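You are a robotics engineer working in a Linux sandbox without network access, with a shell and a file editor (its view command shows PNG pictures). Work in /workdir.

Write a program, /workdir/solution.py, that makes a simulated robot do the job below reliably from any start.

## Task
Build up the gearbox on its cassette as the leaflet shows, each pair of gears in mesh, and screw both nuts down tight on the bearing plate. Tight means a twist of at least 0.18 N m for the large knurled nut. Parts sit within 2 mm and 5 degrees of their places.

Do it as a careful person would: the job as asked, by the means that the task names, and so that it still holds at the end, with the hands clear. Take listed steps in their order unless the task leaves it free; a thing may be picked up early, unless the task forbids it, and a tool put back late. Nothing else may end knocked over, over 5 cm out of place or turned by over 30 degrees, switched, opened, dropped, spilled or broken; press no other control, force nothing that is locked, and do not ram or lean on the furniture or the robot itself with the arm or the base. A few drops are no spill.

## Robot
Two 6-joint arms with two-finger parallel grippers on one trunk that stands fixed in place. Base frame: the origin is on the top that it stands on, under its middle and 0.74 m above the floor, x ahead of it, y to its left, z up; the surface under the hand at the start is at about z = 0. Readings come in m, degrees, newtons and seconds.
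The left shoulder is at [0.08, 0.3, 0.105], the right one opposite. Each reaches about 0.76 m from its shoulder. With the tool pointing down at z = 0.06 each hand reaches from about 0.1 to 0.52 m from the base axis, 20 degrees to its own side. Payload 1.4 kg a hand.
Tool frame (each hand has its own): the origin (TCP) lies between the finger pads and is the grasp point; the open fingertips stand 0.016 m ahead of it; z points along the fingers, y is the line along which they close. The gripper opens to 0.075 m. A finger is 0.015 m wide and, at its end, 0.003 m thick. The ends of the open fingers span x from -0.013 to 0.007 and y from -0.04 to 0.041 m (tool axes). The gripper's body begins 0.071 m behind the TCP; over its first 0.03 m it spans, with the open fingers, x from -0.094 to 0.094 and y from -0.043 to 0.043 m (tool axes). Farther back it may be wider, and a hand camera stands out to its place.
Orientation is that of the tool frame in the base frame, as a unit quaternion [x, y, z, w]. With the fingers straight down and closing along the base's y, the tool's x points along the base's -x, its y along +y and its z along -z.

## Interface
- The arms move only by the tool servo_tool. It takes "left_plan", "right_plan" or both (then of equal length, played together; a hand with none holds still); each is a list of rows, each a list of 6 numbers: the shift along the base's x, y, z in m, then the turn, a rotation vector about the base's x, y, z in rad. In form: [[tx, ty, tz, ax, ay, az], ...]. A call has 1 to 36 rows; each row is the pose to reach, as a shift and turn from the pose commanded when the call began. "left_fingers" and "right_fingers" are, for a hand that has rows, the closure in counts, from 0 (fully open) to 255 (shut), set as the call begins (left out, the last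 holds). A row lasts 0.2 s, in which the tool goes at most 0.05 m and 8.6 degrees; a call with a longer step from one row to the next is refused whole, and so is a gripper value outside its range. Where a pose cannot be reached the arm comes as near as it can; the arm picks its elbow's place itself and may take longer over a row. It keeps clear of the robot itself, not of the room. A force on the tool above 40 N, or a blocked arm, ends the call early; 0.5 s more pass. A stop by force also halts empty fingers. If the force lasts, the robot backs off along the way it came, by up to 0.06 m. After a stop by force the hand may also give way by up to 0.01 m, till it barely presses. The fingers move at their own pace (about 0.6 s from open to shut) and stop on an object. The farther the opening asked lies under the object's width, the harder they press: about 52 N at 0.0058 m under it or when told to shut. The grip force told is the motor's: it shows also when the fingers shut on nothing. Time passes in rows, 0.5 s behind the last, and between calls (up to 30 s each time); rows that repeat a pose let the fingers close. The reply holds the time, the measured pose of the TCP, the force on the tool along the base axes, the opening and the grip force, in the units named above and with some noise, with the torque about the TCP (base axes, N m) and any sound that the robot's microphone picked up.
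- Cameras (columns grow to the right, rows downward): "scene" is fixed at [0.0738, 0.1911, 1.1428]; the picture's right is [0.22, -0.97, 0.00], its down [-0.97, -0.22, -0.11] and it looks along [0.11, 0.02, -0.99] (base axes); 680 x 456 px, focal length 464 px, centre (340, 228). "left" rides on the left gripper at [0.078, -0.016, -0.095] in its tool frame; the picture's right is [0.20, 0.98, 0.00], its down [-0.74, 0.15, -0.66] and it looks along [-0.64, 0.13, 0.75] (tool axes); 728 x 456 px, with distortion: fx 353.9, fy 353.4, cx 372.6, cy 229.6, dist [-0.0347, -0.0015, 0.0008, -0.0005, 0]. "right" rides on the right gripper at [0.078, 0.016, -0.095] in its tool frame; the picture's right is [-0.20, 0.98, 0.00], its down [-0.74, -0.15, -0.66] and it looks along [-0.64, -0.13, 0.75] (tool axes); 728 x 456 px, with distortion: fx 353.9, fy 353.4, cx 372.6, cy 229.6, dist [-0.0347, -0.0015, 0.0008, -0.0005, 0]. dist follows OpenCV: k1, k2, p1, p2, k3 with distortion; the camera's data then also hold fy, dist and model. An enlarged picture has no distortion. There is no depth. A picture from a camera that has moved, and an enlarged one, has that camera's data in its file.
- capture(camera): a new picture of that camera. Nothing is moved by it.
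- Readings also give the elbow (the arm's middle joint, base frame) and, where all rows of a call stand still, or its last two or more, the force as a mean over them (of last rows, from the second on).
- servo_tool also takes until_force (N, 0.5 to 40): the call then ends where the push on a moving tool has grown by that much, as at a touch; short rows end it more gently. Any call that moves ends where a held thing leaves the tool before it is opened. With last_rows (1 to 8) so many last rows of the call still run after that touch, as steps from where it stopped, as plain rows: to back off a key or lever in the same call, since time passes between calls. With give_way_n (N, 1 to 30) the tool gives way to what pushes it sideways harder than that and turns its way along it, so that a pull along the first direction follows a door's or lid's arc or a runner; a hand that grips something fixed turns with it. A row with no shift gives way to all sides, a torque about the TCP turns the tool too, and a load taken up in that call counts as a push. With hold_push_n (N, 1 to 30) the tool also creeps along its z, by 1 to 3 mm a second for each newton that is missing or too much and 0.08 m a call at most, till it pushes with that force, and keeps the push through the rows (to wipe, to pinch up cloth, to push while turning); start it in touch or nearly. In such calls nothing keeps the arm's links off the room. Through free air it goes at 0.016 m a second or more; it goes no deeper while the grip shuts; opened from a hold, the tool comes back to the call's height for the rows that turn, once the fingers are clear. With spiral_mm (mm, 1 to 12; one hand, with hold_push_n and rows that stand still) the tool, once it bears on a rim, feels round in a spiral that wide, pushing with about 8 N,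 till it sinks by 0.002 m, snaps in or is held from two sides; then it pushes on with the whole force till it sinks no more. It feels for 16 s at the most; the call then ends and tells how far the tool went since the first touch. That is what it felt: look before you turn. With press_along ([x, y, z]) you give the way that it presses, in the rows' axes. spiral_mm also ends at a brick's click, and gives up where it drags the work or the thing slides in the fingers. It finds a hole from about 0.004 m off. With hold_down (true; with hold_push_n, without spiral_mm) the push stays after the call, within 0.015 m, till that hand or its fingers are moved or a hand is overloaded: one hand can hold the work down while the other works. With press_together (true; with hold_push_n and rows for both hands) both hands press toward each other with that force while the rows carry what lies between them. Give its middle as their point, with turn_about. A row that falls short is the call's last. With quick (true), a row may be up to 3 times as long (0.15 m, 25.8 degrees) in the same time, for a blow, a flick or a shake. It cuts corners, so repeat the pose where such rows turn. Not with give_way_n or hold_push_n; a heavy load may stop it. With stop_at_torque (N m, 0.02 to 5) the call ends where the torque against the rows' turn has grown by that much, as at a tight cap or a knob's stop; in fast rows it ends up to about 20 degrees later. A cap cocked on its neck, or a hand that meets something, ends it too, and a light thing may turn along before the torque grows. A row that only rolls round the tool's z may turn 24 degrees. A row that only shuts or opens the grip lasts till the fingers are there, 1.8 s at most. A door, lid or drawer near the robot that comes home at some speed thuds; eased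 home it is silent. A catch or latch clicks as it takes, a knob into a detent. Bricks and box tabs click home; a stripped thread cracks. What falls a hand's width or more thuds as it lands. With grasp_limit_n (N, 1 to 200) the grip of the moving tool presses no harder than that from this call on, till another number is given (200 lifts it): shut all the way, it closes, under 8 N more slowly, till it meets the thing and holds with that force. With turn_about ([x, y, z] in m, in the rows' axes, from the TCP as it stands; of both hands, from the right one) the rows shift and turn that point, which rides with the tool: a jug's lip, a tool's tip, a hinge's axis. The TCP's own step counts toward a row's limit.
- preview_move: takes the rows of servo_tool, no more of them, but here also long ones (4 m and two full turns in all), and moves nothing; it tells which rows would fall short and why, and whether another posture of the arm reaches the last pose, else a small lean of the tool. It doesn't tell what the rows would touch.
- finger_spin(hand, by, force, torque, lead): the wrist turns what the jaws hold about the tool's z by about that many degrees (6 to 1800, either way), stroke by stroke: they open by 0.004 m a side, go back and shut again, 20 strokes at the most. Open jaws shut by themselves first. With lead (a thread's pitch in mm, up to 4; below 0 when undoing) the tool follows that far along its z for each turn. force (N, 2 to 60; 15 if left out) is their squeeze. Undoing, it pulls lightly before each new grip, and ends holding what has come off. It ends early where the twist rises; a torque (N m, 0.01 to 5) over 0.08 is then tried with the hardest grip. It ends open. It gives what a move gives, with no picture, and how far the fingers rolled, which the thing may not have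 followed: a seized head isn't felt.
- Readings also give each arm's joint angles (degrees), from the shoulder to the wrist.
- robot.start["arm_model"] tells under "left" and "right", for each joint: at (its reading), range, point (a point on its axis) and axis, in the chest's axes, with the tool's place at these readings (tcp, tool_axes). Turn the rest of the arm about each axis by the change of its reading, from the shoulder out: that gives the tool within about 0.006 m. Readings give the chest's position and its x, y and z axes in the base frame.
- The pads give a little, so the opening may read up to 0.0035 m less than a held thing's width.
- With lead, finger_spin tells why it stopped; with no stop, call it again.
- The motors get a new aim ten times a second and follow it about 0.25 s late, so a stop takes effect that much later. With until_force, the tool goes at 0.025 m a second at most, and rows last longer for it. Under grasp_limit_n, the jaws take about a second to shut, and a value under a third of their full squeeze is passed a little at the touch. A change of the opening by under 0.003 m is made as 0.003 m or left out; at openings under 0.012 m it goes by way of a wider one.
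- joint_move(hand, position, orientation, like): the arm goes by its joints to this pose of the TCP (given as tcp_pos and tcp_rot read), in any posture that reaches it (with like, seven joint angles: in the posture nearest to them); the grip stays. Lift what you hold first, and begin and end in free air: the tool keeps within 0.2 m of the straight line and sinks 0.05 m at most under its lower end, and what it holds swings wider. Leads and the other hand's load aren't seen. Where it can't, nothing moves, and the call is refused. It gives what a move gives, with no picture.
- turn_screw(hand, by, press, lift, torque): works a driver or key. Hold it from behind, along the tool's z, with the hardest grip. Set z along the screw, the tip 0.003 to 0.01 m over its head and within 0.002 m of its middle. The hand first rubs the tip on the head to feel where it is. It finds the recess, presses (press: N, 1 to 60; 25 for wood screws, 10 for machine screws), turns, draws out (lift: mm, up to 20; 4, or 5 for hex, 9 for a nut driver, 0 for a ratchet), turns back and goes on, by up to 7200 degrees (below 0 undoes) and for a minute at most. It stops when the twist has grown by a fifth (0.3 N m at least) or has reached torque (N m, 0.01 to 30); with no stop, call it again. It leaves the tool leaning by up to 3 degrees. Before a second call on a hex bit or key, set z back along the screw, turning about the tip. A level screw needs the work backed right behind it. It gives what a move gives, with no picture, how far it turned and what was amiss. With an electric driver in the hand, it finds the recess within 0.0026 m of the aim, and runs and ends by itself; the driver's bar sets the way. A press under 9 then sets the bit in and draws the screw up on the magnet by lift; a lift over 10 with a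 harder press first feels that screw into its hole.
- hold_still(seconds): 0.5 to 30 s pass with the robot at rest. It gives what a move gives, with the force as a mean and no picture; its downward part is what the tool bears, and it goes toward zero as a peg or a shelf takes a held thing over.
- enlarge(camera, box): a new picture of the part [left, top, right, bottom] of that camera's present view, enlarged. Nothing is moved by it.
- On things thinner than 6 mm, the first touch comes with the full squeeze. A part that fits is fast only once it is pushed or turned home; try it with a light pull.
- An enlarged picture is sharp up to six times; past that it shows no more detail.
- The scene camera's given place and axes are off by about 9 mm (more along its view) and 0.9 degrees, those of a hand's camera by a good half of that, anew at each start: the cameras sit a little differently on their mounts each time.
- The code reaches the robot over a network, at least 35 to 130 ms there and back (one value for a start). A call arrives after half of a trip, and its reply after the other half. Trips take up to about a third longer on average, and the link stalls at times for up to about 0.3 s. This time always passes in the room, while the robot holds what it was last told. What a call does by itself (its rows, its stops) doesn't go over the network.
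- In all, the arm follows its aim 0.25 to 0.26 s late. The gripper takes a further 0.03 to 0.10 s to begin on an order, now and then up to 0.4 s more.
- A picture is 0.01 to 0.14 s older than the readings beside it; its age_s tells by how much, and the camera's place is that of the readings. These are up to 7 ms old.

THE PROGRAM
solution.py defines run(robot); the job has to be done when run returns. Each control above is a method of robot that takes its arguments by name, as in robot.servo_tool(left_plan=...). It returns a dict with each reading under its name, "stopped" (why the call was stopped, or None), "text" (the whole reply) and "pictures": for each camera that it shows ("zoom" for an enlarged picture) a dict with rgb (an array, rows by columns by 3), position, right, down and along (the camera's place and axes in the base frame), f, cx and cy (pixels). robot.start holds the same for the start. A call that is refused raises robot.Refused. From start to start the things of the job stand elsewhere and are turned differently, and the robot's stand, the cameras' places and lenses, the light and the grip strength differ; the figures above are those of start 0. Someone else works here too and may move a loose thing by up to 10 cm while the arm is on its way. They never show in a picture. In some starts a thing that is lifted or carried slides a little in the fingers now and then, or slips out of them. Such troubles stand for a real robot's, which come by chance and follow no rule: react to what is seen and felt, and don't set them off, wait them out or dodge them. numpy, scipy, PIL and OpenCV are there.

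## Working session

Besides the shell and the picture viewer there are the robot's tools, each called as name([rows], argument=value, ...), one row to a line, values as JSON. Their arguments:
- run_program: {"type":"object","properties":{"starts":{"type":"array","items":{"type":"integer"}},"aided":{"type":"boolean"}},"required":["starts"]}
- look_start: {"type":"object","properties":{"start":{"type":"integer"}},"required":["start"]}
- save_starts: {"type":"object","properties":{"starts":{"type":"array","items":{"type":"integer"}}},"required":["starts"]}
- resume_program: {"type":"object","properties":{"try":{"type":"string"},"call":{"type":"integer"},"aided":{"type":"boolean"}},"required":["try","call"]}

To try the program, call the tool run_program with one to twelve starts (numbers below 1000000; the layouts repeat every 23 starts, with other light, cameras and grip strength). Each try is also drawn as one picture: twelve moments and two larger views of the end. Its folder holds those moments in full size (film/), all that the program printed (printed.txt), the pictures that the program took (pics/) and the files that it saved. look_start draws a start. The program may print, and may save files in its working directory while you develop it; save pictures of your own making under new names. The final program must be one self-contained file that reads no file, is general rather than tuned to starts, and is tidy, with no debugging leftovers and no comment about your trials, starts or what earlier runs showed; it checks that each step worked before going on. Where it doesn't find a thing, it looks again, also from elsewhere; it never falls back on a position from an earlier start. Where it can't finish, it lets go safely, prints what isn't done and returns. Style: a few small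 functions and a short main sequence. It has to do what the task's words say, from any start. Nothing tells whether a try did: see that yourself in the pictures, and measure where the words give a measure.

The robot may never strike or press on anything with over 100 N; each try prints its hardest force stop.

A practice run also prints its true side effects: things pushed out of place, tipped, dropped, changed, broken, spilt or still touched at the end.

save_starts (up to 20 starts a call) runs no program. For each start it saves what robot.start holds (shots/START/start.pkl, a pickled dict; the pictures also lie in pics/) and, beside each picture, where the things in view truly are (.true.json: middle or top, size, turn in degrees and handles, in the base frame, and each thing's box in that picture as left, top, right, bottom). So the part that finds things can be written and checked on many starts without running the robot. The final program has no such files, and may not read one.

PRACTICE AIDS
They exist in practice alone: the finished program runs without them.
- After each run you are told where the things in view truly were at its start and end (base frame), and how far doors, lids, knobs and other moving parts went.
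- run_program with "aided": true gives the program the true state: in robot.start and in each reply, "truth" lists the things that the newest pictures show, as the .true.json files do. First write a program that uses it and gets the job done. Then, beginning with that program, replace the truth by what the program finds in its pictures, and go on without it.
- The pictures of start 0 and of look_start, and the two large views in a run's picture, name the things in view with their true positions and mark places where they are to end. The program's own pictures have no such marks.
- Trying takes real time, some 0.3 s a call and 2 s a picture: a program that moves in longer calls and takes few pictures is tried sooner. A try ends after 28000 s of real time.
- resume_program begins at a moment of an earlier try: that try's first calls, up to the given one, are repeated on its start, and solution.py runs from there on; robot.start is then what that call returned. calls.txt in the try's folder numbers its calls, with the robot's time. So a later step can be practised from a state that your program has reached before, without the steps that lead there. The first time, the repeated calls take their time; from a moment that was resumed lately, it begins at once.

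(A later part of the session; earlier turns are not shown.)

```bash
cd /workdir; cat src/e_plan.py src/f_bench.py
```

```text
from d_arm import *


# ---------------------------------------------------------------- planning

LEANS = np.array([0, 10, -10, 20, -20, 30, 40, 50]) * DEG
RAISING_LEANS = np.array([-65, -70, -60, -75, -55]) * DEG  # to stand up a shaft that lies on its side
SHIFTING_LEANS = np.outer([85, 75, 95, 65, 105, 115, 125], [1, -1]).ravel() * DEG  # to lay it elsewhere
OPEN_BY, REGRIP_BY, RELEASE_BY, MESH_TWIST = .018, .014, .006, 11 * DEG


def cheapest(options):
    return min(options, key=lambda option: option[0])


def gaps(balls, things):
    """Each ball's distance from the nearest of the things."""
    P = balls[..., :3].reshape(-1, 3)
    near = np.min([shape.distance(apply(inv(W), P)) for shape, W in things], axis=0)
    return near.reshape(balls.shape[:-1]) - balls[..., 3]


def folded(arm, q):
    """Whether the wrist comes too near the base's axis, or the hand's camera too near the upper arm."""
    T = inv(flat(.06, .3 * arm.side, .105, q[0])) @ forward(arm.side, q)
    camera = (inv(pose(rot([0, q[1], 0]), (.02, 0, 0))) @ T @ arm.given_mount)[:3, 3]
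    return apply(T, -TCP)[0] < .04 or norm(camera - [0, 0, np.clip(camera[2], 0, UPPER)]) < .07


def spun(W, yaw):
    return W @ flat(0, 0, 0, yaw)


def grasp(part, lean, yaw=0):
    """The tool's pose in the part's frame, with the fingertips at the part's grip height."""
    R = rot([0, 0, yaw]) @ rot([0, np.pi - lean, 0])
    pad = np.array([-.5, 0, 12]) * MM
    under = .004 * np.cos(lean) + .0055 * abs(np.sin(lean))
    return pose(R, [part.shape.middle()[0], 0, part.tip + under] - R @ pad)


def free_yaws(shape, W):
    """The turns about its own axis under which a part at W is as good to grasp."""
    return [0] if len(shape.boxes) else [0, np.pi] if W[2, 2] < .9 else np.arange(0, 360, 8) * DEG


class Stop:
    """Where the hand comes straight down to, with a part or for it, and the room that it needs there."""

    def __init__(self, part, W, opening, placed=False):
        clear = part.shape.size()[2] * W[2, 2] - part.tip + .012
        self.pose, self.opening, self.placed = W, part.width + opening, placed
        self.lift = max(.035, clear, (part.entry + .012) * placed)
        self.swing = [-MESH_TWIST, MESH_TWIST] if placed and 'gear' in part.name else []
        self.yaws, self.leans = free_yaws(part.shape, W), LEANS


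def best_yaw(arm, part, stop, G, things):
    """The cheapest turn of a part at a stop under which the arm can reach the grasp G: (cost, yaw)."""
    ranked, best = [], (np.inf, None)
    for yaw in stop.yaws:
        postures = [arm.joints(raised(spun(stop.pose, yaw) @ G, h)) for h in (0, stop.lift)]
        room = min(map(slack, postures))
        if room > 2.5 * DEG and not any(folded(arm, q) for q in postures):
            ranked.append((.3 * abs(postures[0][5]) + max(0, 1 - room / (12 * DEG)), yaw, postures))
    for cost, yaw, postures in sorted(ranked, key=lambda entry: entry[0]):
        if cost > best[0]:
            break
        swung = [arm.joints(spun(stop.pose, yaw + turn) @ G) for turn in stop.swing]
        sweep = np.linspace(*(arm.balls(q, stop.opening) for q in postures), int(stop.lift / .012) + 2)
        free = gaps(np.array([*sweep, *(arm.balls(q, part.width) for q in swung)]), things)
        own = gaps(sweep[0, HAND:], [(part.shape, stop.pose)]).min()
        tips, gap = free[:, :TIPS].min(), min(free[:, TIPS:].min(), own)
        if tips > -.003 and gap > 0 and all(slack(q) > DEG for q in swung):
            cost += 3 * max(0, 1 - gap / .012) ** 2 + max(0, 1 - tips / .005) + 10 * (tips < -.001 or gap < .002)
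            best = min(best, (cost, yaw))
    return best


def plan_carry(arm, part, start, end, things):
    """How the arm best takes a part from one stop to another: (cost, grasp, the part's yaw at the start)."""
    best, upright = (np.inf, None, None), start.pose[2, 2] > .9
    for rank, lean in enumerate(end.leans if upright else RAISING_LEANS if end.placed else SHIFTING_LEANS):
        for G in [grasp(part, lean, yaw) for yaw in (0, np.pi)[:1 + len(part.shape.boxes)]]:
            cost = (lean / (25 * DEG)) ** 2 if upright else rank / 10
            if cost < best[0]:
                take, yaw = best_yaw(arm, part, start, G, things)
                if cost + take < best[0]:
                    best = cheapest([best, (cost + take + best_yaw(arm, part, end, G, things)[0], G, yaw)])
    return best


def plan_stroke(arm, nut, stop, things):
    """Restrict a nut's stop to the grasp that allows the widest clockwise stroke."""
    options = []
    for lean in LEANS:
        tools = [stop.pose @ grasp(nut, lean, yaw) for yaw in np.arange(60) * 6 * DEG]
        postures = [arm.joints(T) for T in tools]
        good = [slack(q) > 4 * DEG and not folded(arm, q) and gaps(arm.balls(q, .04), things)[TIPS:].min() > .003
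                for q in postures]
        for first in range(60):
            steps = next((n for n in range(26) if not good[first - n]), 26) - 1
            if steps > 5 and slack(arm.joints(raised(tools[first], stop.lift))) > 5 * DEG:
                rolls = postures[first][5] + postures[first - steps][5]
                options.append((25 / steps + (lean / (40 * DEG)) ** 2 + .02 * abs(rolls), lean, first, steps))
    if not options:
        raise Setback('the nut cannot be turned from here')
    _, lean, first, steps = cheapest(options)
    stop.leans, stop.yaws, stop.swing = [lean], [first * 6 * DEG], [-steps * 6 * DEG]


def joint_line(side, a, b):
    """Postures from a to b, near enough to each other for half a row each."""
    probe = [forward(side, q) for q in np.linspace(a, b, 9)]
    steps = np.array([delta(B, A) for A, B in zip(probe, probe[1:])])
    rows = 8 * max(norm(steps[:, :3], axis=1).max() / .016, norm(steps[:, 3:], axis=1).max() / .058)
    return list(np.linspace(a, b, int(rows) + 2)[1:])


def route(arm, goal, opening, things):
    """Postures that lead to the goal posture, with arm, hand and load clear of the things; slower near them."""
    hull = apply(arm.load[1], arm.load[0].shape.hull()) if arm.load else np.zeros((0, 3))

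    def survey(postures):
        balls = np.array([np.vstack([arm.balls(q, opening), np.c_[apply(arm.tool(q), hull), hull[:, 0] * 0 + MM]])
                          for q in postures])
        return balls[..., :3], gaps(balls, things)

    def clear(postures, margin):
        spots, free = survey(postures)
        for end, gap in ends:
            margin = np.minimum(margin, np.minimum(gap - .3 * abs(gap), .01) + .15 * norm(spots - end, axis=2))
        return (free >= margin).all() and not any(folded(arm, q) for q in postures[1:])

    start, dice = arm.goal, np.random.default_rng(0)
    ends = list(zip(*survey([start, goal])))
    for attempt in range(300):
        ups = [arm.joints(raised(arm.tool(q), dice.uniform(0, .14) * (attempt > 0))) for q in (start, goal)]
        ups += min(1, attempt / 40) * dice.random((2, 1)) * dice.uniform([-.3, -.9, -.6, -.6, -.3, -.4], [.3, 0, .4, .3, .3, .4], (2, 6))
        stops = [start, *np.clip(ups, LOW + 2 * DEG, HIGH - 2 * DEG), goal]
        path = [q for a, b in zip(stops, stops[1:]) for q in joint_line(arm.side, a, b)]
        if all(clear(path[::stride], .03 - .02 * attempt / 300) for stride in (5, 1)):
            log('route', attempt, len(path))  # DEV
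            return [q for i, (q, gap) in enumerate(zip(path, survey(path)[1])) if i % 2 or gap.min() < .03]
    raise Setback('no free way for the %s arm' % arm.name)
from e_plan import *


# ---------------------------------------------------------------- the bench

SIGHTINGS = 11
PARK = np.array([0, -36, 80, 40, 0, 0]) * DEG
PARKED_ARM = Shape(boxes=[(-150, 100, -60, 60, 100, 620), (0, 320, -60, 60, 400, 660)])
CLUTTER = Shape(boxes=[(-100, 900, -1200, 1200, 0, 130)])  # whatever may stand where no one has looked yet
BACKDROP = Shape(boxes=[(-2400, 0, 0, 300, 0, 330)])  # where leaflets may stand


def clash(a, b):
    """Whether the middle of one of two things lies in the other one."""
    return any(shape.distance(apply(inv(W) @ V, other.middle()[None]))[0] < .002 for (shape, W), (other, V) in ((a, b), (b, a)))


class Bench:
    """The two arms, and what they have seen."""

    def __init__(self, robot):
        self.arms, self.busy = [Arm(robot, 'left'), Arm(robot, 'right')], None
        self.loose, self.assembly, self.cassette = parts_in_order(), CASSETTE, None
        self.furniture, self.span, self.surveyed = [], [], False
        self.dice = np.random.default_rng(0)

    def solids(self, without=None):
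        """The shapes and poses of all that has been found."""
        found = [(part.shape, part.pose) for part in self.loose if part is not without]
        return [(shape, W) for shape, W in found + [(self.assembly, self.cassette)] + self.furniture if W is not None]

    def obstacles(self, arm, without=None, unseen=False):
        """All that an arm has to keep clear of; beyond the job's own things that may be anything."""
        unseen, span = unseen or not self.surveyed, self.span or [0]
        wall, beyond = min(-.38, min(span) - .13, span[0] - .45 if unseen else 0), max(span) + .045
        limits = Shape(boxes=[(-900, 900, -2000, wall / MM, 0, 2000), (150, 900, beyond / MM, 2000, 0, 50)])
        things = [(shape, np.eye(4)) for shape in [TABLE, STAND, limits] + [CLUTTER] * unseen]
        things += [(PARKED_ARM, flat(0, -.3 * arm.side)),
                   (BACKDROP, flat(.44, -1.2 if unseen else beyond + .03, 0, -np.pi / 2) @ LEANING)]
        return things + self.solids(arm.load[0] if arm.load else without)

    def record(self, shape, W):
        """Note where a thing of this shape has been seen."""
        twins = [part for part in self.loose if part.shape is shape]
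        self.furniture = [thing for thing in self.furniture if thing[0] is not BLOCK or not clash(thing, (shape, W))]
        if twins:
            min(twins, key=lambda part: .02 if part.pose is None else norm(delta(part.pose, W)[:2])).pose = W
            self.span.append(W[1, 3])
        elif not any(clash(thing, (shape, W)) for thing in self.solids()):
            self.furniture.append((shape, W))

    def add(self, part):
        """From now on the part belongs to the assembly."""
        self.loose.remove(part)
        self.assembly = self.assembly.joined(part.shape, part.place[:3, 3])

    def travel(self, arm, goal, opening=None):
        """Bring an arm to a posture, with the other one parked."""
        if self.busy not in (arm, None):
            self.park()
        self.busy, arm.trim = arm, np.zeros(6)
        if arm.play(route(arm, goal, arm.width if opening is None else opening, self.obstacles(arm)) + [goal] * 2, opening):
            raise Setback('the %s arm was stopped on its way' % arm.name)

    def park(self):
        if self.busy:
            self.travel(self.busy, PARK)
        self.busy = None


def wake(arm):
    """Measure the camera's mount, then lift the hand out of its first pose and park the arm."""
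    arm.find_mount()
    T, axis = arm.tool(), rot([0, 0, arm.q[0]]) @ [0, -1, 0]
    low, high = nudge(T, np.r_[0, 0, .025, .1 * axis]), nudge(T, np.r_[0, 0, .09, .35 * axis])
    way = [arm.joints(X) for X in line(T, low, .01) + line(low, high)]
    back = np.r_[way[-1][0], PARK[1:]]
    arm.play(way + (joint_line(arm.side, way[-1], back) + joint_line(arm.side, back, PARK))[::2] + [PARK], 0)


def outlooks(bench, arm, points, targets):
    """Random postures that face one of the targets, and how well each shows each of the points (0 to 1)."""
    postures, base = [], [.06, .3 * arm.side, 0]
    samples = bench.dice.uniform([0, -50, 45, 55, -55, -112], [0, 30, 140, 84, 55, 112], (5000, 6)) * DEG
    for q, target in zip(samples, bench.dice.choice(targets, len(samples)) - base):
        camera = arm.tool(q) @ arm.mount
        ray = camera[:3, :3] @ [bench.dice.uniform(-.6, .6), -.3, 1]
        spot = camera[:3, 3] - ray * camera[2, 3] / ray[2] - base
        q[0] = np.arctan2(target[1], target[0]) - np.arctan2(spot[1], spot[0])
        if ray[2] < -.75 and abs(norm(spot) - norm(target)) < .12 and slack(q) > 4 * DEG and not folded(arm, q):
            postures.append(q)
    cameras = np.reshape([arm.tool(q) @ arm.mount for q in postures], (-1, 4, 4))
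    rays = points - cameras[:, None, :3, 3]
    x, y, z = np.einsum('cji,cpj->icp', cameras[:, :3, :3], rays)
    far = norm(rays, axis=2)
    inside = (abs(x) < .9 * z) & (y > -.57 * z) & (y < np.minimum(.6 * abs(x) - .15 * z, .25 * z))
    return np.reshape(postures, (-1, 6)), inside * (3 * (-rays[..., 2] / far - .5)).clip(0, 1) * ((.85 - far) / .4).clip(0, 1)


def visit(bench, arm, postures, merits):
    """Go to the best of the postures that is clear of everything; gives its index."""
    things = bench.obstacles(arm, unseen=True)
    for i in np.argsort(-merits)[:(merits > 0).sum()]:
        if gaps(arm.balls(postures[i], 0), things).min() > .035:
            bench.travel(arm, postures[i], 0)
            return i
    raise Setback('no place to look from')


def table_cells(x0, x1, y0, y1):
    return lattice(((x1 - x0) / 2, (y1 - y0) / 2, 0), .03) + [(x0 + x1) / 2, (y0 + y1) / 2, 0]


# ---------------------------------------------------------------- the cassette and the calibration

def match_cassette(picture, shape, guesses, reach):
    W = slide([picture], shape, guesses, lattice((reach, reach, 0), .004), .004)
    return fit([picture], shape, W, [.02] * 3 + [.06] * 3, (14, 10, 7, 5, 3.5, 2.5, 1.7, 1.2, 1.2))


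def greenness(picture, P):
    r, g, b = sample(picture.rgb, picture.pixels(P)[None])[0].astype(float).T
    return ((g - r) / (g + r + 1)).max()


def spot_cassette(picture):
    """The cassette's pose, if the picture shows its dark red base, its edges and its green band; else None."""
    r, g, b = cv2.GaussianBlur(picture.rgb, (0, 0), 1).astype(float).transpose(2, 0, 1)
    red = picture.on_plane(np.argwhere((r > 1.35 * g) & (b > .75 * g) & (picture.free > 0))[::20, ::-1], 0)
    band = np.c_[np.full(12, POSTS[1]), np.zeros(12), np.linspace(70, 103, 12)] * MM
    for _ in range(3):
        if len(red) < 20:
            break
        near = norm(red[:, None] - red[::5], axis=2) < .1
        patch = near[:, near.sum(0).argmax()]
        middle, red = red[patch].mean(0), red[~patch]
        W, _, _ = match_cassette(picture, CASSETTE, [flat(*middle, yaw) for yaw in np.arange(0, 360, 10) * DEG], .05)
        for guess in (W, W @ flat(.008, 0, 0, np.pi)):
            W, _, score = match_cassette(picture, CASSETTE, [guess], 0)
            log('spot', round(score, 2), round(greenness(picture, apply(W, band)), 2), W[:3, 3], yaw_of(W) / DEG)  # DEV
            if score > .68 and greenness(picture, apply(W, band)) > .12:
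                return W


def find_cassette(bench):
    """Look over the table, with each hand in turn, till one sees the cassette; the nearer arm comes first."""
    for arm in bench.arms * 3:
        cells = table_cells(.15, .45, *sorted([-.06 * arm.side, .48 * arm.side]))
        unseen = np.ones(len(cells))
        for _ in range(3):
            postures, views = outlooks(bench, arm, cells, cells)
            unseen *= 1 - .8 * views[visit(bench, arm, postures, views @ unseen)]
            W = spot_cassette(arm.look())
            if W is not None:
                bench.cassette, bench.span = flat(W[0, 3], W[1, 3], 0, yaw_of(W)), [W[1, 3]]
                bench.arms.sort(key=lambda arm: -arm.side * W[1, 3])
                return
    raise Setback('the cassette was not found')


def calibrate(bench, arm):
    """Look at the cassette from many postures, and fit the arm's errors to what is seen."""
    tried, pictures = [PARK], []
    while len(arm.sightings) < SIGHTINGS:
        if len(tried) > 25:
            raise Setback('the %s arm could not be calibrated' % arm.name)
        postures, views = outlooks(bench, arm, apply(bench.cassette, CASSETTE.hull()[::9]), [bench.cassette[:3, 3]])
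        novelty = norm((postures[:, None] - tried) * [1.5, 2, 1.5, 1, 1.2, .5], axis=2).min(1)
        tried.append(postures[visit(bench, arm, postures, ((views > 0).mean(1) > .7) * views.mean(1) * novelty)])
        pictures.append((arm.q, arm.look()))
        W, _, _ = match_cassette(pictures[-1][1], bench.assembly, [bench.cassette], .05 if len(arm.sightings) < 4 else .016)
        picture = arm.look(apply(W, CASSETTE.middle()), .22)
        W, info, score = fit([picture], bench.assembly, W, [.02] * 3 + [.06] * 3)
        log('sighting', round(score, 2), arm.q / DEG, mmdeg(delta(W, bench.cassette))); score < .6 and show('cal', picture, (bench.assembly, W))  # DEV
        if score > .55:
            doubt = inv(info + np.eye(6)) + np.diag([.0005] * 3 + [.003] * 3) ** 2
            arm.sightings.append((arm.q, inv(picture.pose) @ W, np.linalg.cholesky(inv(doubt)).T))
            solve_errors(bench, arm, move_cassette=arm is bench.arms[0])
    for q, picture in pictures:
        picture.pose = arm.tool(q) @ arm.mount
    return [picture for _, picture in pictures]


def solve_errors(bench, arm, move_cassette):
    """Least squares for the arm's errors; the first arm also tells where the cassette is."""
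    def cassette(x):
        return bench.cassette @ flat(*x[24:26] * .01, 0, x[26] * .01) if move_cassette else bench.cassette

    def misfits(x):
        seen = [root @ delta(arm.tool(q, x[:24] * arm.SPREAD) @ arm.mount @ W, cassette(x)) for q, W, root in arm.sightings]
        return np.concatenate([x[:24], x[24:] / 20, *seen])

    x = least_squares(misfits, np.r_[arm.errors / arm.SPREAD, 0, 0, 0], loss='soft_l1', f_scale=2, ftol=1e-3).x
    log('  solved', np.sqrt((misfits(x)[27:] ** 2).mean()).round(2), x[:24].round(1))  # DEV
    arm.errors, bench.cassette = x[:24] * arm.SPREAD, cassette(x)
```

```bash
cd /workdir; cat src/g_find.py src/x_dev.py; cat src/b_vision.py
```

```text
from f_bench import *


# ---------------------------------------------------------------- finding the parts

def find_leaflet(bench, pictures):
    guesses = [bench.cassette @ flat(0, .22, 0, yaw * DEG) @ LEANING for yaw in range(-6, 7, 2)]
    W = slide(pictures, LEAFLET, guesses, lattice((.04, .14, 0), .004), .004)
    W, _, score = fit(pictures, LEAFLET, W, [.01, .01, .001, .003, .01, .03], (5, 3.5, 2.5, 2))
    log('leaflet', score, W[:3, 3])  # DEV
    bench.furniture.append((LEAFLET, W) if score > .5 else (BACKDROP, guesses[3] @ flat(1.2, 0)))


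def blobs(bench, picture):
    """What stands out from the table and is not known yet, as rectangles on it: (pose, length and breadth)."""
    for shape, W in bench.solids() + [(STAND, np.eye(4))]:
        for piece in shape.pieces():
            picture.blank(apply(W, piece), 11)
    strong = (norm(np.dstack(picture.slopes(1)), axis=2) > .2) & (picture.free > 0)
    strong = cv2.morphologyEx(strong.astype(np.uint8), cv2.MORPH_CLOSE, np.ones((3, 3)))
    for patch in cv2.findContours(strong, cv2.RETR_EXTERNAL, cv2.CHAIN_APPROX_NONE)[0]:
        (x, y), sides, angle = cv2.minAreaRect(picture.on_plane(patch[:, 0], .01)[:, :2].astype(np.float32))
        if min(sides) > .015 and max(sides) < .3 and -.05 < x < .65 and abs(y - bench.cassette[1, 3]) < .55:
            yield flat(x, y, 0, (angle + 90 * (sides[1] > sides[0])) * DEG), np.sort(sides)[::-1]


def coloured(picture, shape, W):
    """Whether the shape's marks have their colours in the picture."""
    pixels = picture.rgb[picture.free > 0][::20] + 1.
    wood = pixels[(pixels[:, 0] > pixels[:, 1]) & (pixels[:, 1] > 1.1 * pixels[:, 2])]
    for P, colour in shape.marks:
        P = apply(W, P[~shape.hides(P, (inv(W) @ picture.pose)[:3, 3])])
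        if not len(wood) or not len(P) or not picture.sees(P).any():
            return False
        seen = sample(picture.rgb, picture.pixels(P[picture.sees(P)])[None])[0] + 1.
        r, g, b = np.log(np.median(seen, 0) / np.median(wood, 0))
        if (abs(np.subtract([r - g, b - g, g], COLOUR[colour])) > [.42, .65, .75]).any():
            return False
    return True


def locate(picture, shape, guesses, moves, step):
    """The likeliest pose of a loose thing among the shifted guesses, and a score from 0 to 1 for it."""
    W = slide([picture], shape, guesses, moves, step)
    turns = [0] if len(free_yaws(shape, W)) > 2 else np.arange(-6, 7, 2) * DEG
    if len(turns) > 1:
        W = slide([picture], shape, [nudge(W, [0, 0, 0, 0, 0, turn]) for turn in turns], lattice((.007, .007, 0), .001))
    W, _, score = fit([picture], shape, W, [.005, .005, .003, .005, .005, max(turns) + 1e-5], (7, 5, 3.5, 2.5, 1.7, 1.2, 1.2))
    return W, score


def identify(picture, shapes, rectangle, sides):
    """The things that a picture shows in a rectangle on the table, as shapes and poses."""
    options, found = [], []
    for shape in shapes:
        for rest in shape.rests:
            size = np.ptp(apply(rest, shape.hull()), axis=0)[:2]
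            if (sides > .6 * size).all():
                turns, step = ([0], .0015) if len(free_yaws(shape, rest)) > 2 else (np.arange(0, 360, 10) * DEG, .003)
                moves = lattice((*(sides - size).clip(0) / 2 + .009, 0), max(step, sides.prod() ** .5 / 100))
                guesses = [spun(rectangle, turn) @ rest for turn in turns]
                options.append((shape, *locate(picture, shape, guesses, moves @ rectangle[:3, :3].T, step)))
    for shape, W, score in sorted(options, key=lambda option: -option[2]):
        in_view = len(picture.edges(shape, W)[0]) > .6 * len(picture.edges(shape, W, all_over=True)[0])
        if score > .55 and in_view and coloured(picture, shape, W) and not any(clash((shape, W), thing) for thing in found):
            found.append((shape, W))
            log('  identified', NAMES(shape), round(score, 2), W[:3, 3] * 1e3, round(W[2, 2], 2))  # DEV
    return found


def notice(bench, arm, thorough=False):
    """Take a closer look at all unknown things in the hand's view; if thorough, also at what parts may stand on."""
    view, shapes = arm.look(), list(dict.fromkeys(part.shape for part in bench.loose)) + [BLOCK]
    holders = [(CASSETTE, bench.cassette)] + [thing for thing in bench.furniture if thing[0] is BLOCK]
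    holders = [(W, shape.size()[:2] + .02) for shape, W in holders if thorough and view.sees(W[None, :3, 3])[0]]
    for rectangle, sides in [*blobs(bench, view), *holders]:
        picture = arm.look(rectangle[:3, 3] + [0, 0, .02], sides[0] + .04, [(bench.assembly, bench.cassette)])
        for shape, W in identify(picture, shapes, rectangle, sides):
            if not clash((shape, W), (bench.assembly, bench.cassette)):
                bench.record(shape, W)


def look_at(arm, shape, W, screens=(), margin=.03):
    return arm.look(apply(W, shape.middle()), shape.size().max() + margin, screens)


def sight_assembly(bench, arm):
    """Where the assembly is as this hand sees it from here."""
    picture = arm.look(screens=[(arm.load[0].shape, arm.tool() @ arm.load[1])] if arm.load else [])
    W, _, score = fit([picture], bench.assembly, bench.cassette, [.003] * 3 + [.005] * 3, (10, 7, 5, 3.5, 2.5, 1.7, 1.2, 1.2))
    log('assembly', round(score, 2), mmdeg(delta(W, bench.cassette))); show('assembly', picture, (bench.assembly, W))  # DEV
    return W if score > .35 else bench.cassette


def check_seat(bench, arm, part):
    """Look whether a part is on the assembly; gives how far above its place it is, or None."""
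    cassette = sight_assembly(bench, arm)
    goal = cassette @ part.place
    picture = look_at(arm, part.shape, goal, [(bench.assembly, cassette)])
    W = slide([picture], part.shape, [goal], lattice((0, 0, .006), .0005) + [0, 0, .005], .0005)
    W, _, score = fit([picture], part.shape, W, [.0005, .0005, .003, .015, .015, .005])
    log('seat', part.name, round(score, 2), mmdeg(delta(W, goal))); show('seat', picture, (part.shape, W))  # DEV
    if score > .4:
        part.pose = bench.cassette @ inv(cassette) @ W
        return delta(W, goal)[2]


def search(bench, wanted, near=None):
    """Look over the table, first near a given point, till the wanted parts are found."""
    y = bench.cassette[1, 3]
    cells = table_cells(0, .56, y - .48, y + .48)
    interest = np.ones(len(cells)) if near is None else 1 / (1 + (norm((cells - near)[:, :2], axis=1) / .08) ** 3)
    for count, arm in enumerate([bench.arms[0]] * 12 + [bench.arms[1]] * 4 + [bench.arms[0]] * 6):
        if all(part.pose is not None for part in wanted):
            return
        calibrate(bench, arm)
        postures, views = outlooks(bench, arm, cells, bench.dice.choice(cells, 500, p=interest / interest.sum()))
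        interest *= 1 - .85 * views[visit(bench, arm, postures, views @ interest)]
        log('view', count, arm.q / DEG)  # DEV
        if bench.surveyed and arm.look().sees(bench.cassette[None, :3, 3])[0]:
            check_seat(bench, arm, wanted[0])
        notice(bench, arm, thorough=count > 3)
from d_arm import *
import pickle, time
np.set_printoptions(precision=2, suppress=True, linewidth=170)
LOGF = open('log.txt', 'w')
def log(*a):
    print(*a, file=LOGF); LOGF.flush()
def say(*a):
    print(*a); log(*a)
def trace(arm, options=None):
    r = arm.reply
    extra = [l for l in r['text'].split('\n') if not l.startswith(('left_', 'right_', 'chest', 't:', 'truth', 'left joints', 'right joints'))]
    log('  t%.1f' % r['t'], arm.name[0], arm.tool()[:3, 3] * 1e3, 'err', mmdeg(delta(arm.reading, arm.aim)), 'F', arm.force, 'w%.1f' % (arm.width * 1e3),
        'g', r[arm.name + '_grip_force'], options or '', ' | '.join(extra)[:400])
def mmdeg(d): return np.r_[d[:3] * 1e3, d[3:] / DEG]
SHOTS = [0]
def show(tag, picture, *items):
    im = picture.rgb[..., ::-1].copy(); im[picture.free == 0] //= 2
    for k, (shape, W) in enumerate(items):
        for p in picture.edges(shape, W)[1]: cv2.circle(im, (int(round(p[0])), int(round(p[1]))), 1, [(0, 255, 0), (255, 255, 0), (255, 0, 255)][k % 3], -1)
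    SHOTS[0] += 1; cv2.putText(im, '%d %s' % (SHOTS[0], tag), (6, 20), 0, .6, (0, 255, 255), 2)
    cv2.imwrite('v%03d_%s.jpg' % (SHOTS[0], tag.replace(' ', '_')), im)
KEPT = []
TAG = ['']
def keep(arm, picture, at, size):
    KEPT.append(dict(n=len(KEPT) + 1, tag=TAG[0], arm=arm.name, q=arm.q, width=arm.width, pose=picture.pose, at=at, size=size, free=cv2.imencode('.png', picture.free)[1]))
    picture.n = len(KEPT)
def dump(name='kept.pkl', **more):
    pickle.dump((KEPT, more), open(name, 'wb'))
def NAMES(shape):
    for n in ('BEARING', 'INPUT_SHAFT', 'OUTPUT_SHAFT', 'PLATE', 'NUT', 'BLOCK'):
        if globals()[n] is shape: return n
    return shape.marks[0][1] + ('IN' if shape.round[0, 2] < .013 else 'OUT')
class Counted:
    def __init__(s, robot): s.r, s.calls, s.start, s.Refused = robot, 0, robot.start, robot.Refused
    def __getattr__(s, name):
        def call(**kw):
            s.calls += 1; return getattr(s.r, name)(**kw)
        return call
def _named():
    return {id(v): k for k, v in globals().items() if isinstance(v, Shape) or (isinstance(v, type) and k in ('Shape', 'Part', 'Arm', 'Bench', 'Stop', 'Picture'))}
def checkpoint(bench, name):
    robot = bench.arms[0].robot; names = _named(); names[id(robot)] = 'ROBOT'
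    class P(pickle.Pickler):
        def persistent_id(s, o): return names.get(id(o))
    for a in bench.arms: a.reply = {k: v for k, v in a.reply.items() if k != 'pictures'}
    with open('state_%d.pkl' % robot.calls, 'wb') as f: P(f).dump(bench)
    log('=====', name, 'call', robot.calls, 't', max(a.reply['t'] for a in bench.arms), 'cpu', round(time.process_time()))
    dump()
def restore(path, robot):
    class U(pickle.Unpickler):
        def persistent_load(s, k): return robot if k == 'ROBOT' else globals()[k]
    return U(open(path, 'rb')).load()
def resumed(robot):
    run, call, steps = open('/workdir/resume.txt').read().split()
    bench = restore('/workdir/runs/%s/state_%s.pkl' % (run, call), robot); robot.calls = int(call)
    try:
        for _ in range(int(steps)):
            if bench.loose: mount(bench, bench.loose[0])
    except Setback as why: say('STOPPED', why)
    checkpoint(bench, 'END')
def spy(arm):
    if 'truth' not in arm.robot.start: return ''
    r = arm.robot.r.capture(camera=arm.name); arm.robot.calls += 1
    return [(t['centre'][2], t['yaw']) for t in r['truth'] if 'nut' in t['name']]
from a_geom import *


# ---------------------------------------------------------------- shapes

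def outline(x0, x1, y0, y1, z):
    return [(x0, y0, z), (x1, y0, z), (x1, y1, z), (x0, y1, z), (x0, y0, z)]


def circle(x, y, r, z, count):
    a = np.arange(count) * 2 * np.pi / count
    return np.c_[x + r * np.cos(a), y + r * np.sin(a), z + 0 * a]


class Shape:
    """A thing's solid, its visible edges and its colours, given in mm.

    rods: upright cylinders (x, y, r, z0, z1); cores: the same, without a sharp outline;
    boxes: (x0, x1, y0, y1, z0, z1); rings: level circles (x, y, r, z); paths: polylines;
    marks: circles, each with its colour; rests: the poses in which it can lie on the table.
    """

    def __init__(self, rods=(), cores=(), boxes=(), rings=(), paths=(), step=1.2, marks=(), rests=(np.eye(4),)):
        self.rods = np.reshape(rods, (-1, 5)) * MM
        self.round = np.reshape([*rods, *cores], (-1, 5)) * MM
        self.boxes = np.reshape(boxes, (-1, 6)) * MM
        self.marks, self.rests = [(circle(*ring, 16) * MM, colour) for ring, colour in marks], rests
        points, tangents = [np.zeros((0, 3))], [np.zeros((0, 3))]
        for ring in rings:
            points.append(circle(*ring, int(2 * np.pi * ring[2] / step) + 8))
            tangents.append(np.cross([0, 0, 1], circle(0, 0, 1, 0, len(points[-1]))))
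        for path in paths:
            for p, d in zip(path, np.diff(path, axis=0)):
                t = np.linspace(.04, .96, int(norm(d) / step / 1.5) + 2)[:, None]
                points.append(p + t * d)
                tangents.append(0 * t + d / norm(d))
        self.points, self.tangents = np.vstack(points) * MM, np.vstack(tangents)

    def joined(self, other, shift):
        """This shape together with another one that is shifted."""
        both, (x, y, z) = Shape(), shift
        moves = dict(rods=[x, y, 0, z, z], round=[x, y, 0, z, z], boxes=[x, x, y, y, z, z], points=shift, tangents=0)
        for name, move in moves.items():
            setattr(both, name, np.vstack([getattr(self, name), getattr(other, name) + move]))
        return both

    def edges(self, eye):
        """Edge points and their directions, with the rods' outlines as seen from eye."""
        points, tangents = [self.points], [self.tangents]
        for x, y, r, z0, z1 in self.rods:
            toward = np.arctan2(eye[1] - y, eye[0] - x)
            spread = np.arccos(min(1, r / np.hypot(eye[0] - x, eye[1] - y)))
            z = np.arange(z0 + MM, z1 - MM / 2, 2 * MM)
            for a in (toward - spread, toward + spread):
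                points.append(np.c_[x + r * np.cos(a) + 0 * z, y + r * np.sin(a) + 0 * z, z])
                tangents.append(np.tile([0, 0, 1.], (len(z), 1)))
        return np.vstack(points), np.vstack(tangents)

    def hides(self, P, eye, grow=-.3 * MM):
        """Which of the points P the solid hides from eye."""
        d, hidden = eye - P + 1e-9, np.zeros(len(P), bool)
        for x, y, r, z0, z1 in self.round:
            o = P[:, :2] - [x, y]
            a, b = (d[:, :2] ** 2).sum(1), (o * d[:, :2]).sum(1)
            root = np.sqrt(np.maximum(b * b - a * ((o * o).sum(1) - (r + grow) ** 2), 0))
            t = np.sort([(z0 - grow - P[:, 2]) / d[:, 2], (z1 + grow - P[:, 2]) / d[:, 2]], 0)
            hidden |= np.maximum((-b - root) / a, t[0]).clip(0) < np.minimum((root - b) / a, t[1]).clip(None, 1)
        for box in self.boxes:
            t = np.sort([(box[::2] - grow - P) / d, (box[1::2] + grow - P) / d], 0)
            hidden |= t[0].max(1).clip(0) < t[1].min(1).clip(None, 1)
        return hidden

    def distance(self, P):
        """Distance of each point from the solid, zero inside."""
        near = np.full(len(P), np.inf)
        for x, y, r, z0, z1 in self.round:
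            side = np.hypot(P[:, 0] - x, P[:, 1] - y) - r
            near = np.minimum(near, np.hypot(side.clip(0), np.maximum(z0 - P[:, 2], P[:, 2] - z1).clip(0)))
        for box in self.boxes:
            near = np.minimum(near, norm(np.maximum(box[::2] - P, P - box[1::2]).clip(0), axis=1))
        return near

    def pieces(self):
        """Points spread over the surface of each cylinder and box."""
        for x, y, r, z0, z1 in self.round:
            yield np.vstack([circle(x, y, r, z, 12) for z in np.linspace(z0, z1, int((z1 - z0) / .02) + 2)])
        for box in self.boxes:
            axes = [np.linspace(lo, hi, int((hi - lo) / .015) + 2) for lo, hi in box.reshape(3, 2)]
            yield np.stack(np.meshgrid(*axes), -1).reshape(-1, 3)

    def hull(self):
        return np.vstack(list(self.pieces()))

    def middle(self):
        return (self.hull().min(0) + self.hull().max(0)) / 2

    def size(self):
        return np.ptp(self.hull(), axis=0)


FINGER = np.array([(-18, 0, 0), (-6, 0, 16), (5, 0, 16), (5, 2.9, 16), (5.3, 7.6, -11.2), (5.2, 15.6, -30)])
FINGER_BACK = np.array([(-80, 0, -60), (5, 0, -60), (5, 28, -60), (-80, 10, -60)])
PALM = np.array([(x, y, z) for x in (-94, 6) for y in (-48, 48) for z in (-53, -90)])


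def both_fingers(points, width):
    return [(points + [0, width / MM / 2, 0]) * [1, side, 1] for side in (1, -1)]


# ---------------------------------------------------------------- pictures

class Picture:
    """An undistorted picture, the camera's pose, and the things that stand in the view."""

    def __init__(self, data):
        self.rgb, self.f, self.centre = data['rgb'], data['f'], np.array([data['cx'], data['cy']])
        self.pose = pose(np.c_[data['right'], data['down'], data['along']], data['position'])
        self.soft = cv2.GaussianBlur(np.sqrt(self.rgb.astype(np.float32) + 10), (0, 0), 1)
        self.free = np.pad(np.ones(np.subtract(self.rgb.shape[:2], 8), np.uint8), 4)
        self.screens, self.known_slopes = [], {}

    def pixels(self, P):
        X = apply(inv(self.pose), P)
        return self.f * X[..., :2] / X[..., 2:].clip(.005) + self.centre

    def on_plane(self, u, z):
        """The points at height z that the pixels u show."""
        rays = np.c_[(u - self.centre) / self.f, np.ones(len(u))] @ self.pose[:3, :3].T
        return self.pose[:3, 3] + rays * (z - self.pose[2, 3]) / rays[:, 2:].clip(None, -.01)

    def slopes(self, blur):
        if blur not in self.known_slopes:
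            soft = cv2.GaussianBlur(self.soft, (0, 0), blur)
            self.known_slopes[blur] = [cv2.Sobel(soft, -1, *axis) / 8 for axis in ((1, 0), (0, 1))]
        return self.known_slopes[blur]

    def blank(self, P, rim=7):
        """Leave out the part of the picture that the convex hull of P covers."""
        P = P[apply(inv(self.pose), P)[:, 2] > .01]
        if len(P):
            hull = cv2.convexHull(self.pixels(P).astype(np.int32))
            cv2.fillConvexPoly(self.free, hull, 0)
            cv2.polylines(self.free, [hull], True, 0, rim)

    def sees(self, P):
        seen = sample(self.free, self.pixels(P)[None])[0] > 0
        for shape, W in self.screens:
            seen &= ~shape.hides(apply(inv(W), P), (inv(W) @ self.pose)[:3, 3], .5 * MM)
        return seen

    def edges(self, shape, W, all_over=False):
        """A shape's visible edge points at pose W, their pixels and their normals there."""
        eye = (inv(W) @ self.pose)[:3, 3]
        P, D = shape.edges(eye)
        keep = ~shape.hides(P, eye) & (all_over or self.sees(apply(W, P)))
        P, D = apply(W, P[keep]), D[keep] @ W[:3, :3].T
        u = self.pixels(P)
        t = self.pixels(P + 1e-4 * D) - u
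        return P, u, t[:, ::-1] * [-1, 1] / (norm(t, axis=1)[:, None] + 1e-12)

    def match(self, u, normal, blur):
        """For each pixel, the way along its normal to the likeliest edge, and how likely that is."""
        reach = int(2.5 * blur) + 3
        k = np.arange(-reach, reach + 1)
        U, along = u[:, None] + k[:, None] * normal[:, None], 1.5 * normal[:, None, ::-1] * [1, -1]
        colour = sum(sample(self.soft, U + i * along) for i in (-1, 0, 1)) / 3
        g = norm(colour[:, 2:] - colour[:, :-2], axis=2)
        a, b, c = g[:, :-2], g[:, 1:-1], g[:, 2:]
        way = k[2:-2] + ((a - c) / (2 * (a - 2 * b + c) - 1e-9)).clip(-.5, .5)
        weight = ((b >= a) & (b > c)) * b * b / (b * b + .25) * np.exp(-way ** 2 / (2 * blur ** 2))
        best = np.arange(len(u)), weight.argmax(1)
        return way[best], weight[best]


def sample(image, u):
    if not u.size:
        return np.zeros(u.shape[:2] + image.shape[2:])
    u = u.astype(np.float32)
    return cv2.remap(image, u[..., 0], u[..., 1], cv2.INTER_LINEAR)


def fit(pictures, shape, guess, spread, blurs=(5, 3.5, 2.5, 1.7, 1.2, 1.2)):
    """Move a shape till its edges lie on those in the pictures.

    spread tells how far off guess may be (6 figures, or a covariance). Gives the pose,
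    the information that the pictures hold on it, and the share of edges that were found.
    """
    prior = inv(spread if np.ndim(spread) == 2 else np.diag(np.square(spread)))
    W = guess
    for blur in np.repeat(blurs, 2):
        info, pull, weights = np.zeros((6, 6)), np.zeros(6), []
        for picture in pictures:
            P, u, normal = picture.edges(shape, W)
            if len(P) < 10:
                continue
            way, weight = picture.match(u, normal, blur)
            X = apply(inv(picture.pose), P)
            G = np.c_[normal, -(normal * X[:, :2]).sum(1) / X[:, 2]] * picture.f / X[:, 2:] @ picture.pose[:3, :3].T
            J = np.c_[G, np.cross(P - W[:3, 3], G)]
            info += J.T * weight @ J / (10 * blur ** 2)
            pull += J.T * weight @ way / (10 * blur ** 2)
            weights += list(weight)
        W = nudge(W, np.linalg.solve(info + prior, pull - prior @ delta(W, guess)))
    return W, info, sum(weights) / (len(weights) + 10)


def slide(pictures, shape, poses, moves, step=.001):
    """The pose that best lines the shape up with the pictures' edges, among the poses shifted by each of moves."""
    scores = np.zeros((len(poses), len(moves)))
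    for picture in pictures:
        for W, score in zip(poses, scores):
            P, _, normal = picture.edges(shape, W, all_over=True)
            if len(P) < 10:
                continue
            P, normal = P[::len(P) // 120 + 1], normal[::len(P) // 120 + 1]
            blur = max(1, .7 * step * picture.f / norm(W[:3, 3] - picture.pose[:3, 3]))
            U = picture.pixels(P + moves[:, None])
            gx, gy = (sample(image, U) for image in picture.slopes(round(blur)))
            across = norm(gx * normal[:, :1] + gy * normal[:, 1:], axis=2)
            along = norm(gx * normal[:, 1:] - gy * normal[:, :1], axis=2)
            score += (sample(picture.free, U) * (across - along) / (across + along + .4 / blur)).mean(1)
    best_pose, best_move = np.unravel_index(scores.argmax(), scores.shape)
    return flat(*moves[best_move]) @ poses[best_pose]


def lattice(reach, step):
    """Shifts on a grid; reach gives its half size along x, y and z."""
    axes = [np.arange(-r, r + step / 2, step) for r in reach]
    return np.stack(np.meshgrid(*axes), -1).reshape(-1, 3)
```

```bash
cd /workdir; ls runs/034_start3 | head -5; grep -n "=====" runs/034_start3/log.txt; grep -nE "^tighten|^stroke|^pull|SETBACK|^seat nut" runs/034_start3/log.txt | head -90 | cut -c1-160
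```

```text
calls.txt
film
film.png
kept.pkl
log.txt
112:===== bearing call 97 t 215.2 cpu 50
153:===== bearing call 126 t 253.1 cpu 52
186:===== input shaft call 149 t 285.7 cpu 53
224:===== output shaft call 175 t 315.1 cpu 54
260:===== white output gear call 201 t 346.0 cpu 56
298:===== yellow output gear call 230 t 386.2 cpu 58
335:===== yellow input gear call 259 t 423.9 cpu 60
376:===== red output gear call 288 t 461.7 cpu 61
424:===== red input gear call 327 t 512.0 cpu 65
459:===== blue output gear call 353 t 546.4 cpu 67
493:===== blue input gear call 378 t 578.8 cpu 69
529:===== plate call 406 t 615.4 cpu 73
646:===== nut call 490 t 783.6 cpu 101
10546:===== END call 10134 t 6921.4 cpu 211
381:SETBACK the part is not where it was
674:pull 0.0065 0.0001
682:seat nut 0.6 [-0.37  0.51  6.67  0.36 -0.29 -0.  ]
695:stroke 0.0067 [-0.56  1.29 -0.53  0.22  0.08 -0.1 ]
700:stroke 0.0061 [-1.06  1.2  -1.02  0.28  0.23  0.03]
705:stroke 0.0056 [-0.87  1.1  -0.52  0.42  0.16  0.04]
710:stroke 0.0051 [-1.39  0.61 -0.29  0.35  0.01  0.17]
715:stroke 0.0046 [-1.4   0.93 -0.98  0.38  0.02 -0.2 ]
720:stroke 0.0041 [-1.8   0.44 -1.55  0.33  0.13 -0.08]
725:stroke 0.0035 [-1.8   0.44 -0.53  0.33  0.13 -0.08]
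730:stroke 0.003 [-1.9   0.64 -0.41  0.33  0.13 -0.08]
735:stroke 0.0025 [-1.8   0.56 -1.5   0.43  0.17  0.04]
740:stroke 0.002 [-1.5   0.66 -0.98  0.44  0.17 -0.07]
745:stroke 0.0015 [-1.31  0.76 -0.87  0.48  0.06 -0.08]
750:stroke 0.0009 [-1.71  0.57 -1.44  0.43  0.17  0.04]
754:tighten 1 [-0.01, -0.04, 0.1] -0.2 [(0.008, -161.0), (0.126, 105.0)]
756:tighten 2 [0.03, -0.2, 0.18] -0.6 [(0.008, -161.0), (0.126, 105.0)]
758:tighten 3 [0.04, -0.12, 0.25] -1.1 [(0.008, -161.0), (0.126, 104.0)]
760:tighten 4 [-0.03, -0.11, 0.27] -1.9 [(0.008, -161.0), (0.126, 104.0)]
762:tighten 5 [0.0, -0.15, 0.37] -2.8 [(0.008, -161.0), (0.126, 103.0)]
764:tighten 6 [0.09, -0.21, 0.31] -4.0 [(0.008, -161.0), (0.126, 102.0)]
766:tighten 7 [0.15, -0.16, 0.27] -5.0 [(0.008, -161.0), (0.126, 101.0)]
768:tighten 8 [0.09, -0.01, 0.31] -5.8 [(0.008, -161.0), (0.126, 101.0)]
770:tighten 9 [0.07, -0.12, 0.34] -6.9 [(0.008, -161.0), (0.126, 101.0)]
772:tighten 10 [0.1, -0.2, 0.31] -7.7 [(0.008, -161.0), (0.126, 100.0)]
774:tighten 11 [0.06, -0.14, 0.36] -8.7 [(0.008, -161.0), (0.126, 99.0)]
776:tighten 12 [0.05, -0.24, 0.34] -9.4 [(0.008, -161.0), (0.126, 99.0)]
778:tighten 13 [0.08, -0.02, 0.39] -10.5 [(0.008, -161.0), (0.126, 98.0)]
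780:tighten 14 [0.11, -0.1, 0.38] -11.5 [(0.008, -161.0), (0.126, 98.0)]
782:tighten 15 [0.06, -0.11, 0.38] -12.4 [(0.008, -161.0), (0.126, 98.0)]
784:tighten 16 [-0.05, -0.25, 0.41] -13.5 [(0.008, -161.0), (0.126, 97.0)]
786:tighten 17 [0.1, -0.22, 0.42] -14.5 [(0.008, -161.0), (0.126, 97.0)]
788:tighten 18 [0.11, -0.07, 0.39] -15.4 [(0.008, -161.0), (0.126, 97.0)]
790:tighten 19 [0.12, -0.11, 0.42] -16.7 [(0.008, -161.0), (0.126, 97.0)]
792:tighten 20 [0.04, -0.03, 0.34] -17.7 [(0.008, -161.0), (0.126, 97.0)]
794:tighten 21 [-0.04, -0.13, 0.36] -18.7 [(0.008, -161.0), (0.126, 97.0)]
796:tighten 22 [-0.04, -0.16, 0.35] -19.7 [(0.008, -161.0), (0.126, 96.0)]
798:tighten 23 [0.06, -0.04, 0.32] -21.0 [(0.008, -161.0), (0.126, 96.0)]
800:tighten 24 [-0.01, -0.08, 0.29] -22.1 [(0.008, -161.0), (0.126, 96.0)]
804:stroke 0.0004 [-2.11  0.17  0.12  0.08  0.17 -0.25]
808:tighten 1 [-0.13, -0.14, 0.14] -0.2 [(0.008, -161.0), (0.126, 96.0)]
810:tighten 2 [-0.1, -0.12, 0.22] -0.3 [(0.008, -161.0), (0.126, 96.0)]
812:tighten 3 [0.21, 0.05, 0.37] -0.7 [(0.008, -161.0), (0.126, 95.0)]
814:tighten 4 [-0.09, -0.16, 0.42] -1.5 [(0.008, -161.0), (0.126, 95.0)]
816:tighten 5 [-0.03, -0.05, 0.4] -2.3 [(0.008, -161.0), (0.126, 95.0)]
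818:tighten 6 [0.12, -0.01, 0.41] -3.0 [(0.008, -161.0), (0.126, 95.0)]
820:tighten 7 [-0.12, -0.09, 0.4] -4.2 [(0.008, -161.0), (0.126, 95.0)]
822:tighten 8 [0.1, -0.03, 0.44] -5.3 [(0.008, -161.0), (0.126, 95.0)]
824:tighten 9 [-0.04, 0.09, 0.36] -6.4 [(0.008, -161.0), (0.126, 95.0)]
826:tighten 10 [0.07, 0.25, 0.32] -7.7 [(0.008, -161.0), (0.126, 94.0)]
828:tighten 11 [-0.1, 0.14, 0.33] -8.7 [(0.008, -161.0), (0.126, 94.0)]
830:tighten 12 [0.11, 0.15, 0.3] -9.8 [(0.008, -161.0), (0.126, 94.0)]
832:tighten 13 [0.12, 0.15, 0.29] -10.9 [(0.008, -161.0), (0.126, 94.0)]
834:tighten 14 [-0.05, 0.13, 0.27] -12.0 [(0.008, -161.0), (0.126, 94.0)]
836:tighten 15 [-0.02, 0.1, 0.25] -13.2 [(0.008, -161.0), (0.126, 94.0)]
838:tighten 16 [0.12, 0.11, 0.24] -14.2 [(0.008, -161.0), (0.126, 94.0)]
840:tighten 17 [0.06, 0.2, 0.27] -14.9 [(0.008, -161.0), (0.126, 94.0)]
842:tighten 18 [0.1, 0.17, 0.28] -16.4 [(0.008, -161.0), (0.126, 94.0)]
844:tighten 19 [-0.05, 0.11, 0.24] -17.2 [(0.008, -161.0), (0.126, 94.0)]
846:tighten 20 [-0.08, 0.08, 0.27] -18.1 [(0.008, -161.0), (0.126, 94.0)]
848:tighten 21 [-0.06, 0.15, 0.25] -19.0 [(0.008, -161.0), (0.126, 94.0)]
850:tighten 22 [0.13, 0.1, 0.25] -20.0 [(0.008, -161.0), (0.126, 94.0)]
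852:tighten 23 [-0.01, 0.14, 0.29] -20.9 [(0.008, -161.0), (0.126, 94.0)]
854:tighten 24 [0.21, 0.14, 0.31] -21.5 [(0.008, -161.0), (0.126, 94.0)]
858:stroke 0 [-1.68  0.48 -1.39  0.32  0.5  -0.2 ]
862:tighten 1 [-0.2, -0.18, 0.04] -0.3 [(0.008, -161.0), (0.126, 94.0)]
864:tighten 2 [-0.13, -0.16, 0.21] -0.4 [(0.008, -161.0), (0.126, 94.0)]
866:tighten 3 [0.13, 0.06, 0.29] -1.0 [(0.008, -161.0), (0.126, 94.0)]
868:tighten 4 [0.14, 0.05, 0.31] -1.5 [(0.008, -161.0), (0.126, 93.0)]
870:tighten 5 [0.0, -0.09, 0.42] -2.7 [(0.008, -161.0), (0.126, 93.0)]
872:tighten 6 [-0.14, -0.18, 0.38] -3.3 [(0.008, -161.0), (0.126, 93.0)]
874:tighten 7 [0.16, -0.04, 0.39] -4.1 [(0.008, -161.0), (0.126, 93.0)]
876:tighten 8 [0.14, -0.08, 0.44] -5.1 [(0.008, -161.0), (0.126, 93.0)]
878:tighten 9 [-0.17, -0.03, 0.45] -5.9 [(0.008, -161.0), (0.126, 93.0)]
880:tighten 10 [-0.07, 0.05, 0.42] -6.9 [(0.008, -161.0), (0.126, 93.0)]
882:tighten 11 [-0.15, -0.16, 0.4] -7.8 [(0.008, -161.0), (0.126, 93.0)]
884:tighten 12 [-0.18, 0.03, 0.43] -8.9 [(0.008, -161.0), (0.126, 92.0)]
886:tighten 13 [0.07, 0.1, 0.45] -10.0 [(0.008, -161.0), (0.126, 92.0)]
888:tighten 14 [-0.09, 0.14, 0.3] -11.7 [(0.008, -161.0), (0.126, 92.0)]
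890:tighten 15 [-0.2, 0.06, 0.3] -12.7 [(0.008, -161.0), (0.126, 92.0)]
892:tighten 16 [0.05, 0.16, 0.25] -14.0 [(0.008, -161.0), (0.126, 92.0)]
894:tighten 17 [0.06, 0.08, 0.26] -15.3 [(0.008, -161.0), (0.126, 92.0)]
896:tighten 18 [-0.02, 0.12, 0.23] -16.3 [(0.008, -161.0), (0.126, 92.0)]
898:tighten 19 [0.03, 0.14, 0.25] -17.2 [(0.008, -161.0), (0.126, 92.0)]
900:tighten 20 [-0.04, 0.02, 0.21] -18.7 [(0.008, -161.0), (0.126, 92.0)]
902:tighten 21 [0.14, 0.03, 0.23] -19.6 [(0.008, -161.0), (0.126, 92.0)]
904:tighten 22 [-0.04, 0.06, 0.24] -20.3 [(0.008, -161.0), (0.126, 92.0)]
906:tighten 23 [-0.12, -0.01, 0.32] -21.0 [(0.008, -161.0), (0.126, 92.0)]
908:tighten 24 [0.05, 0.07, 0.33] -21.8 [(0.008, -161.0), (0.126, 92.0)]
912:stroke 0 [-1.5   1.08 -0.88  0.29  0.24 -0.22]
```

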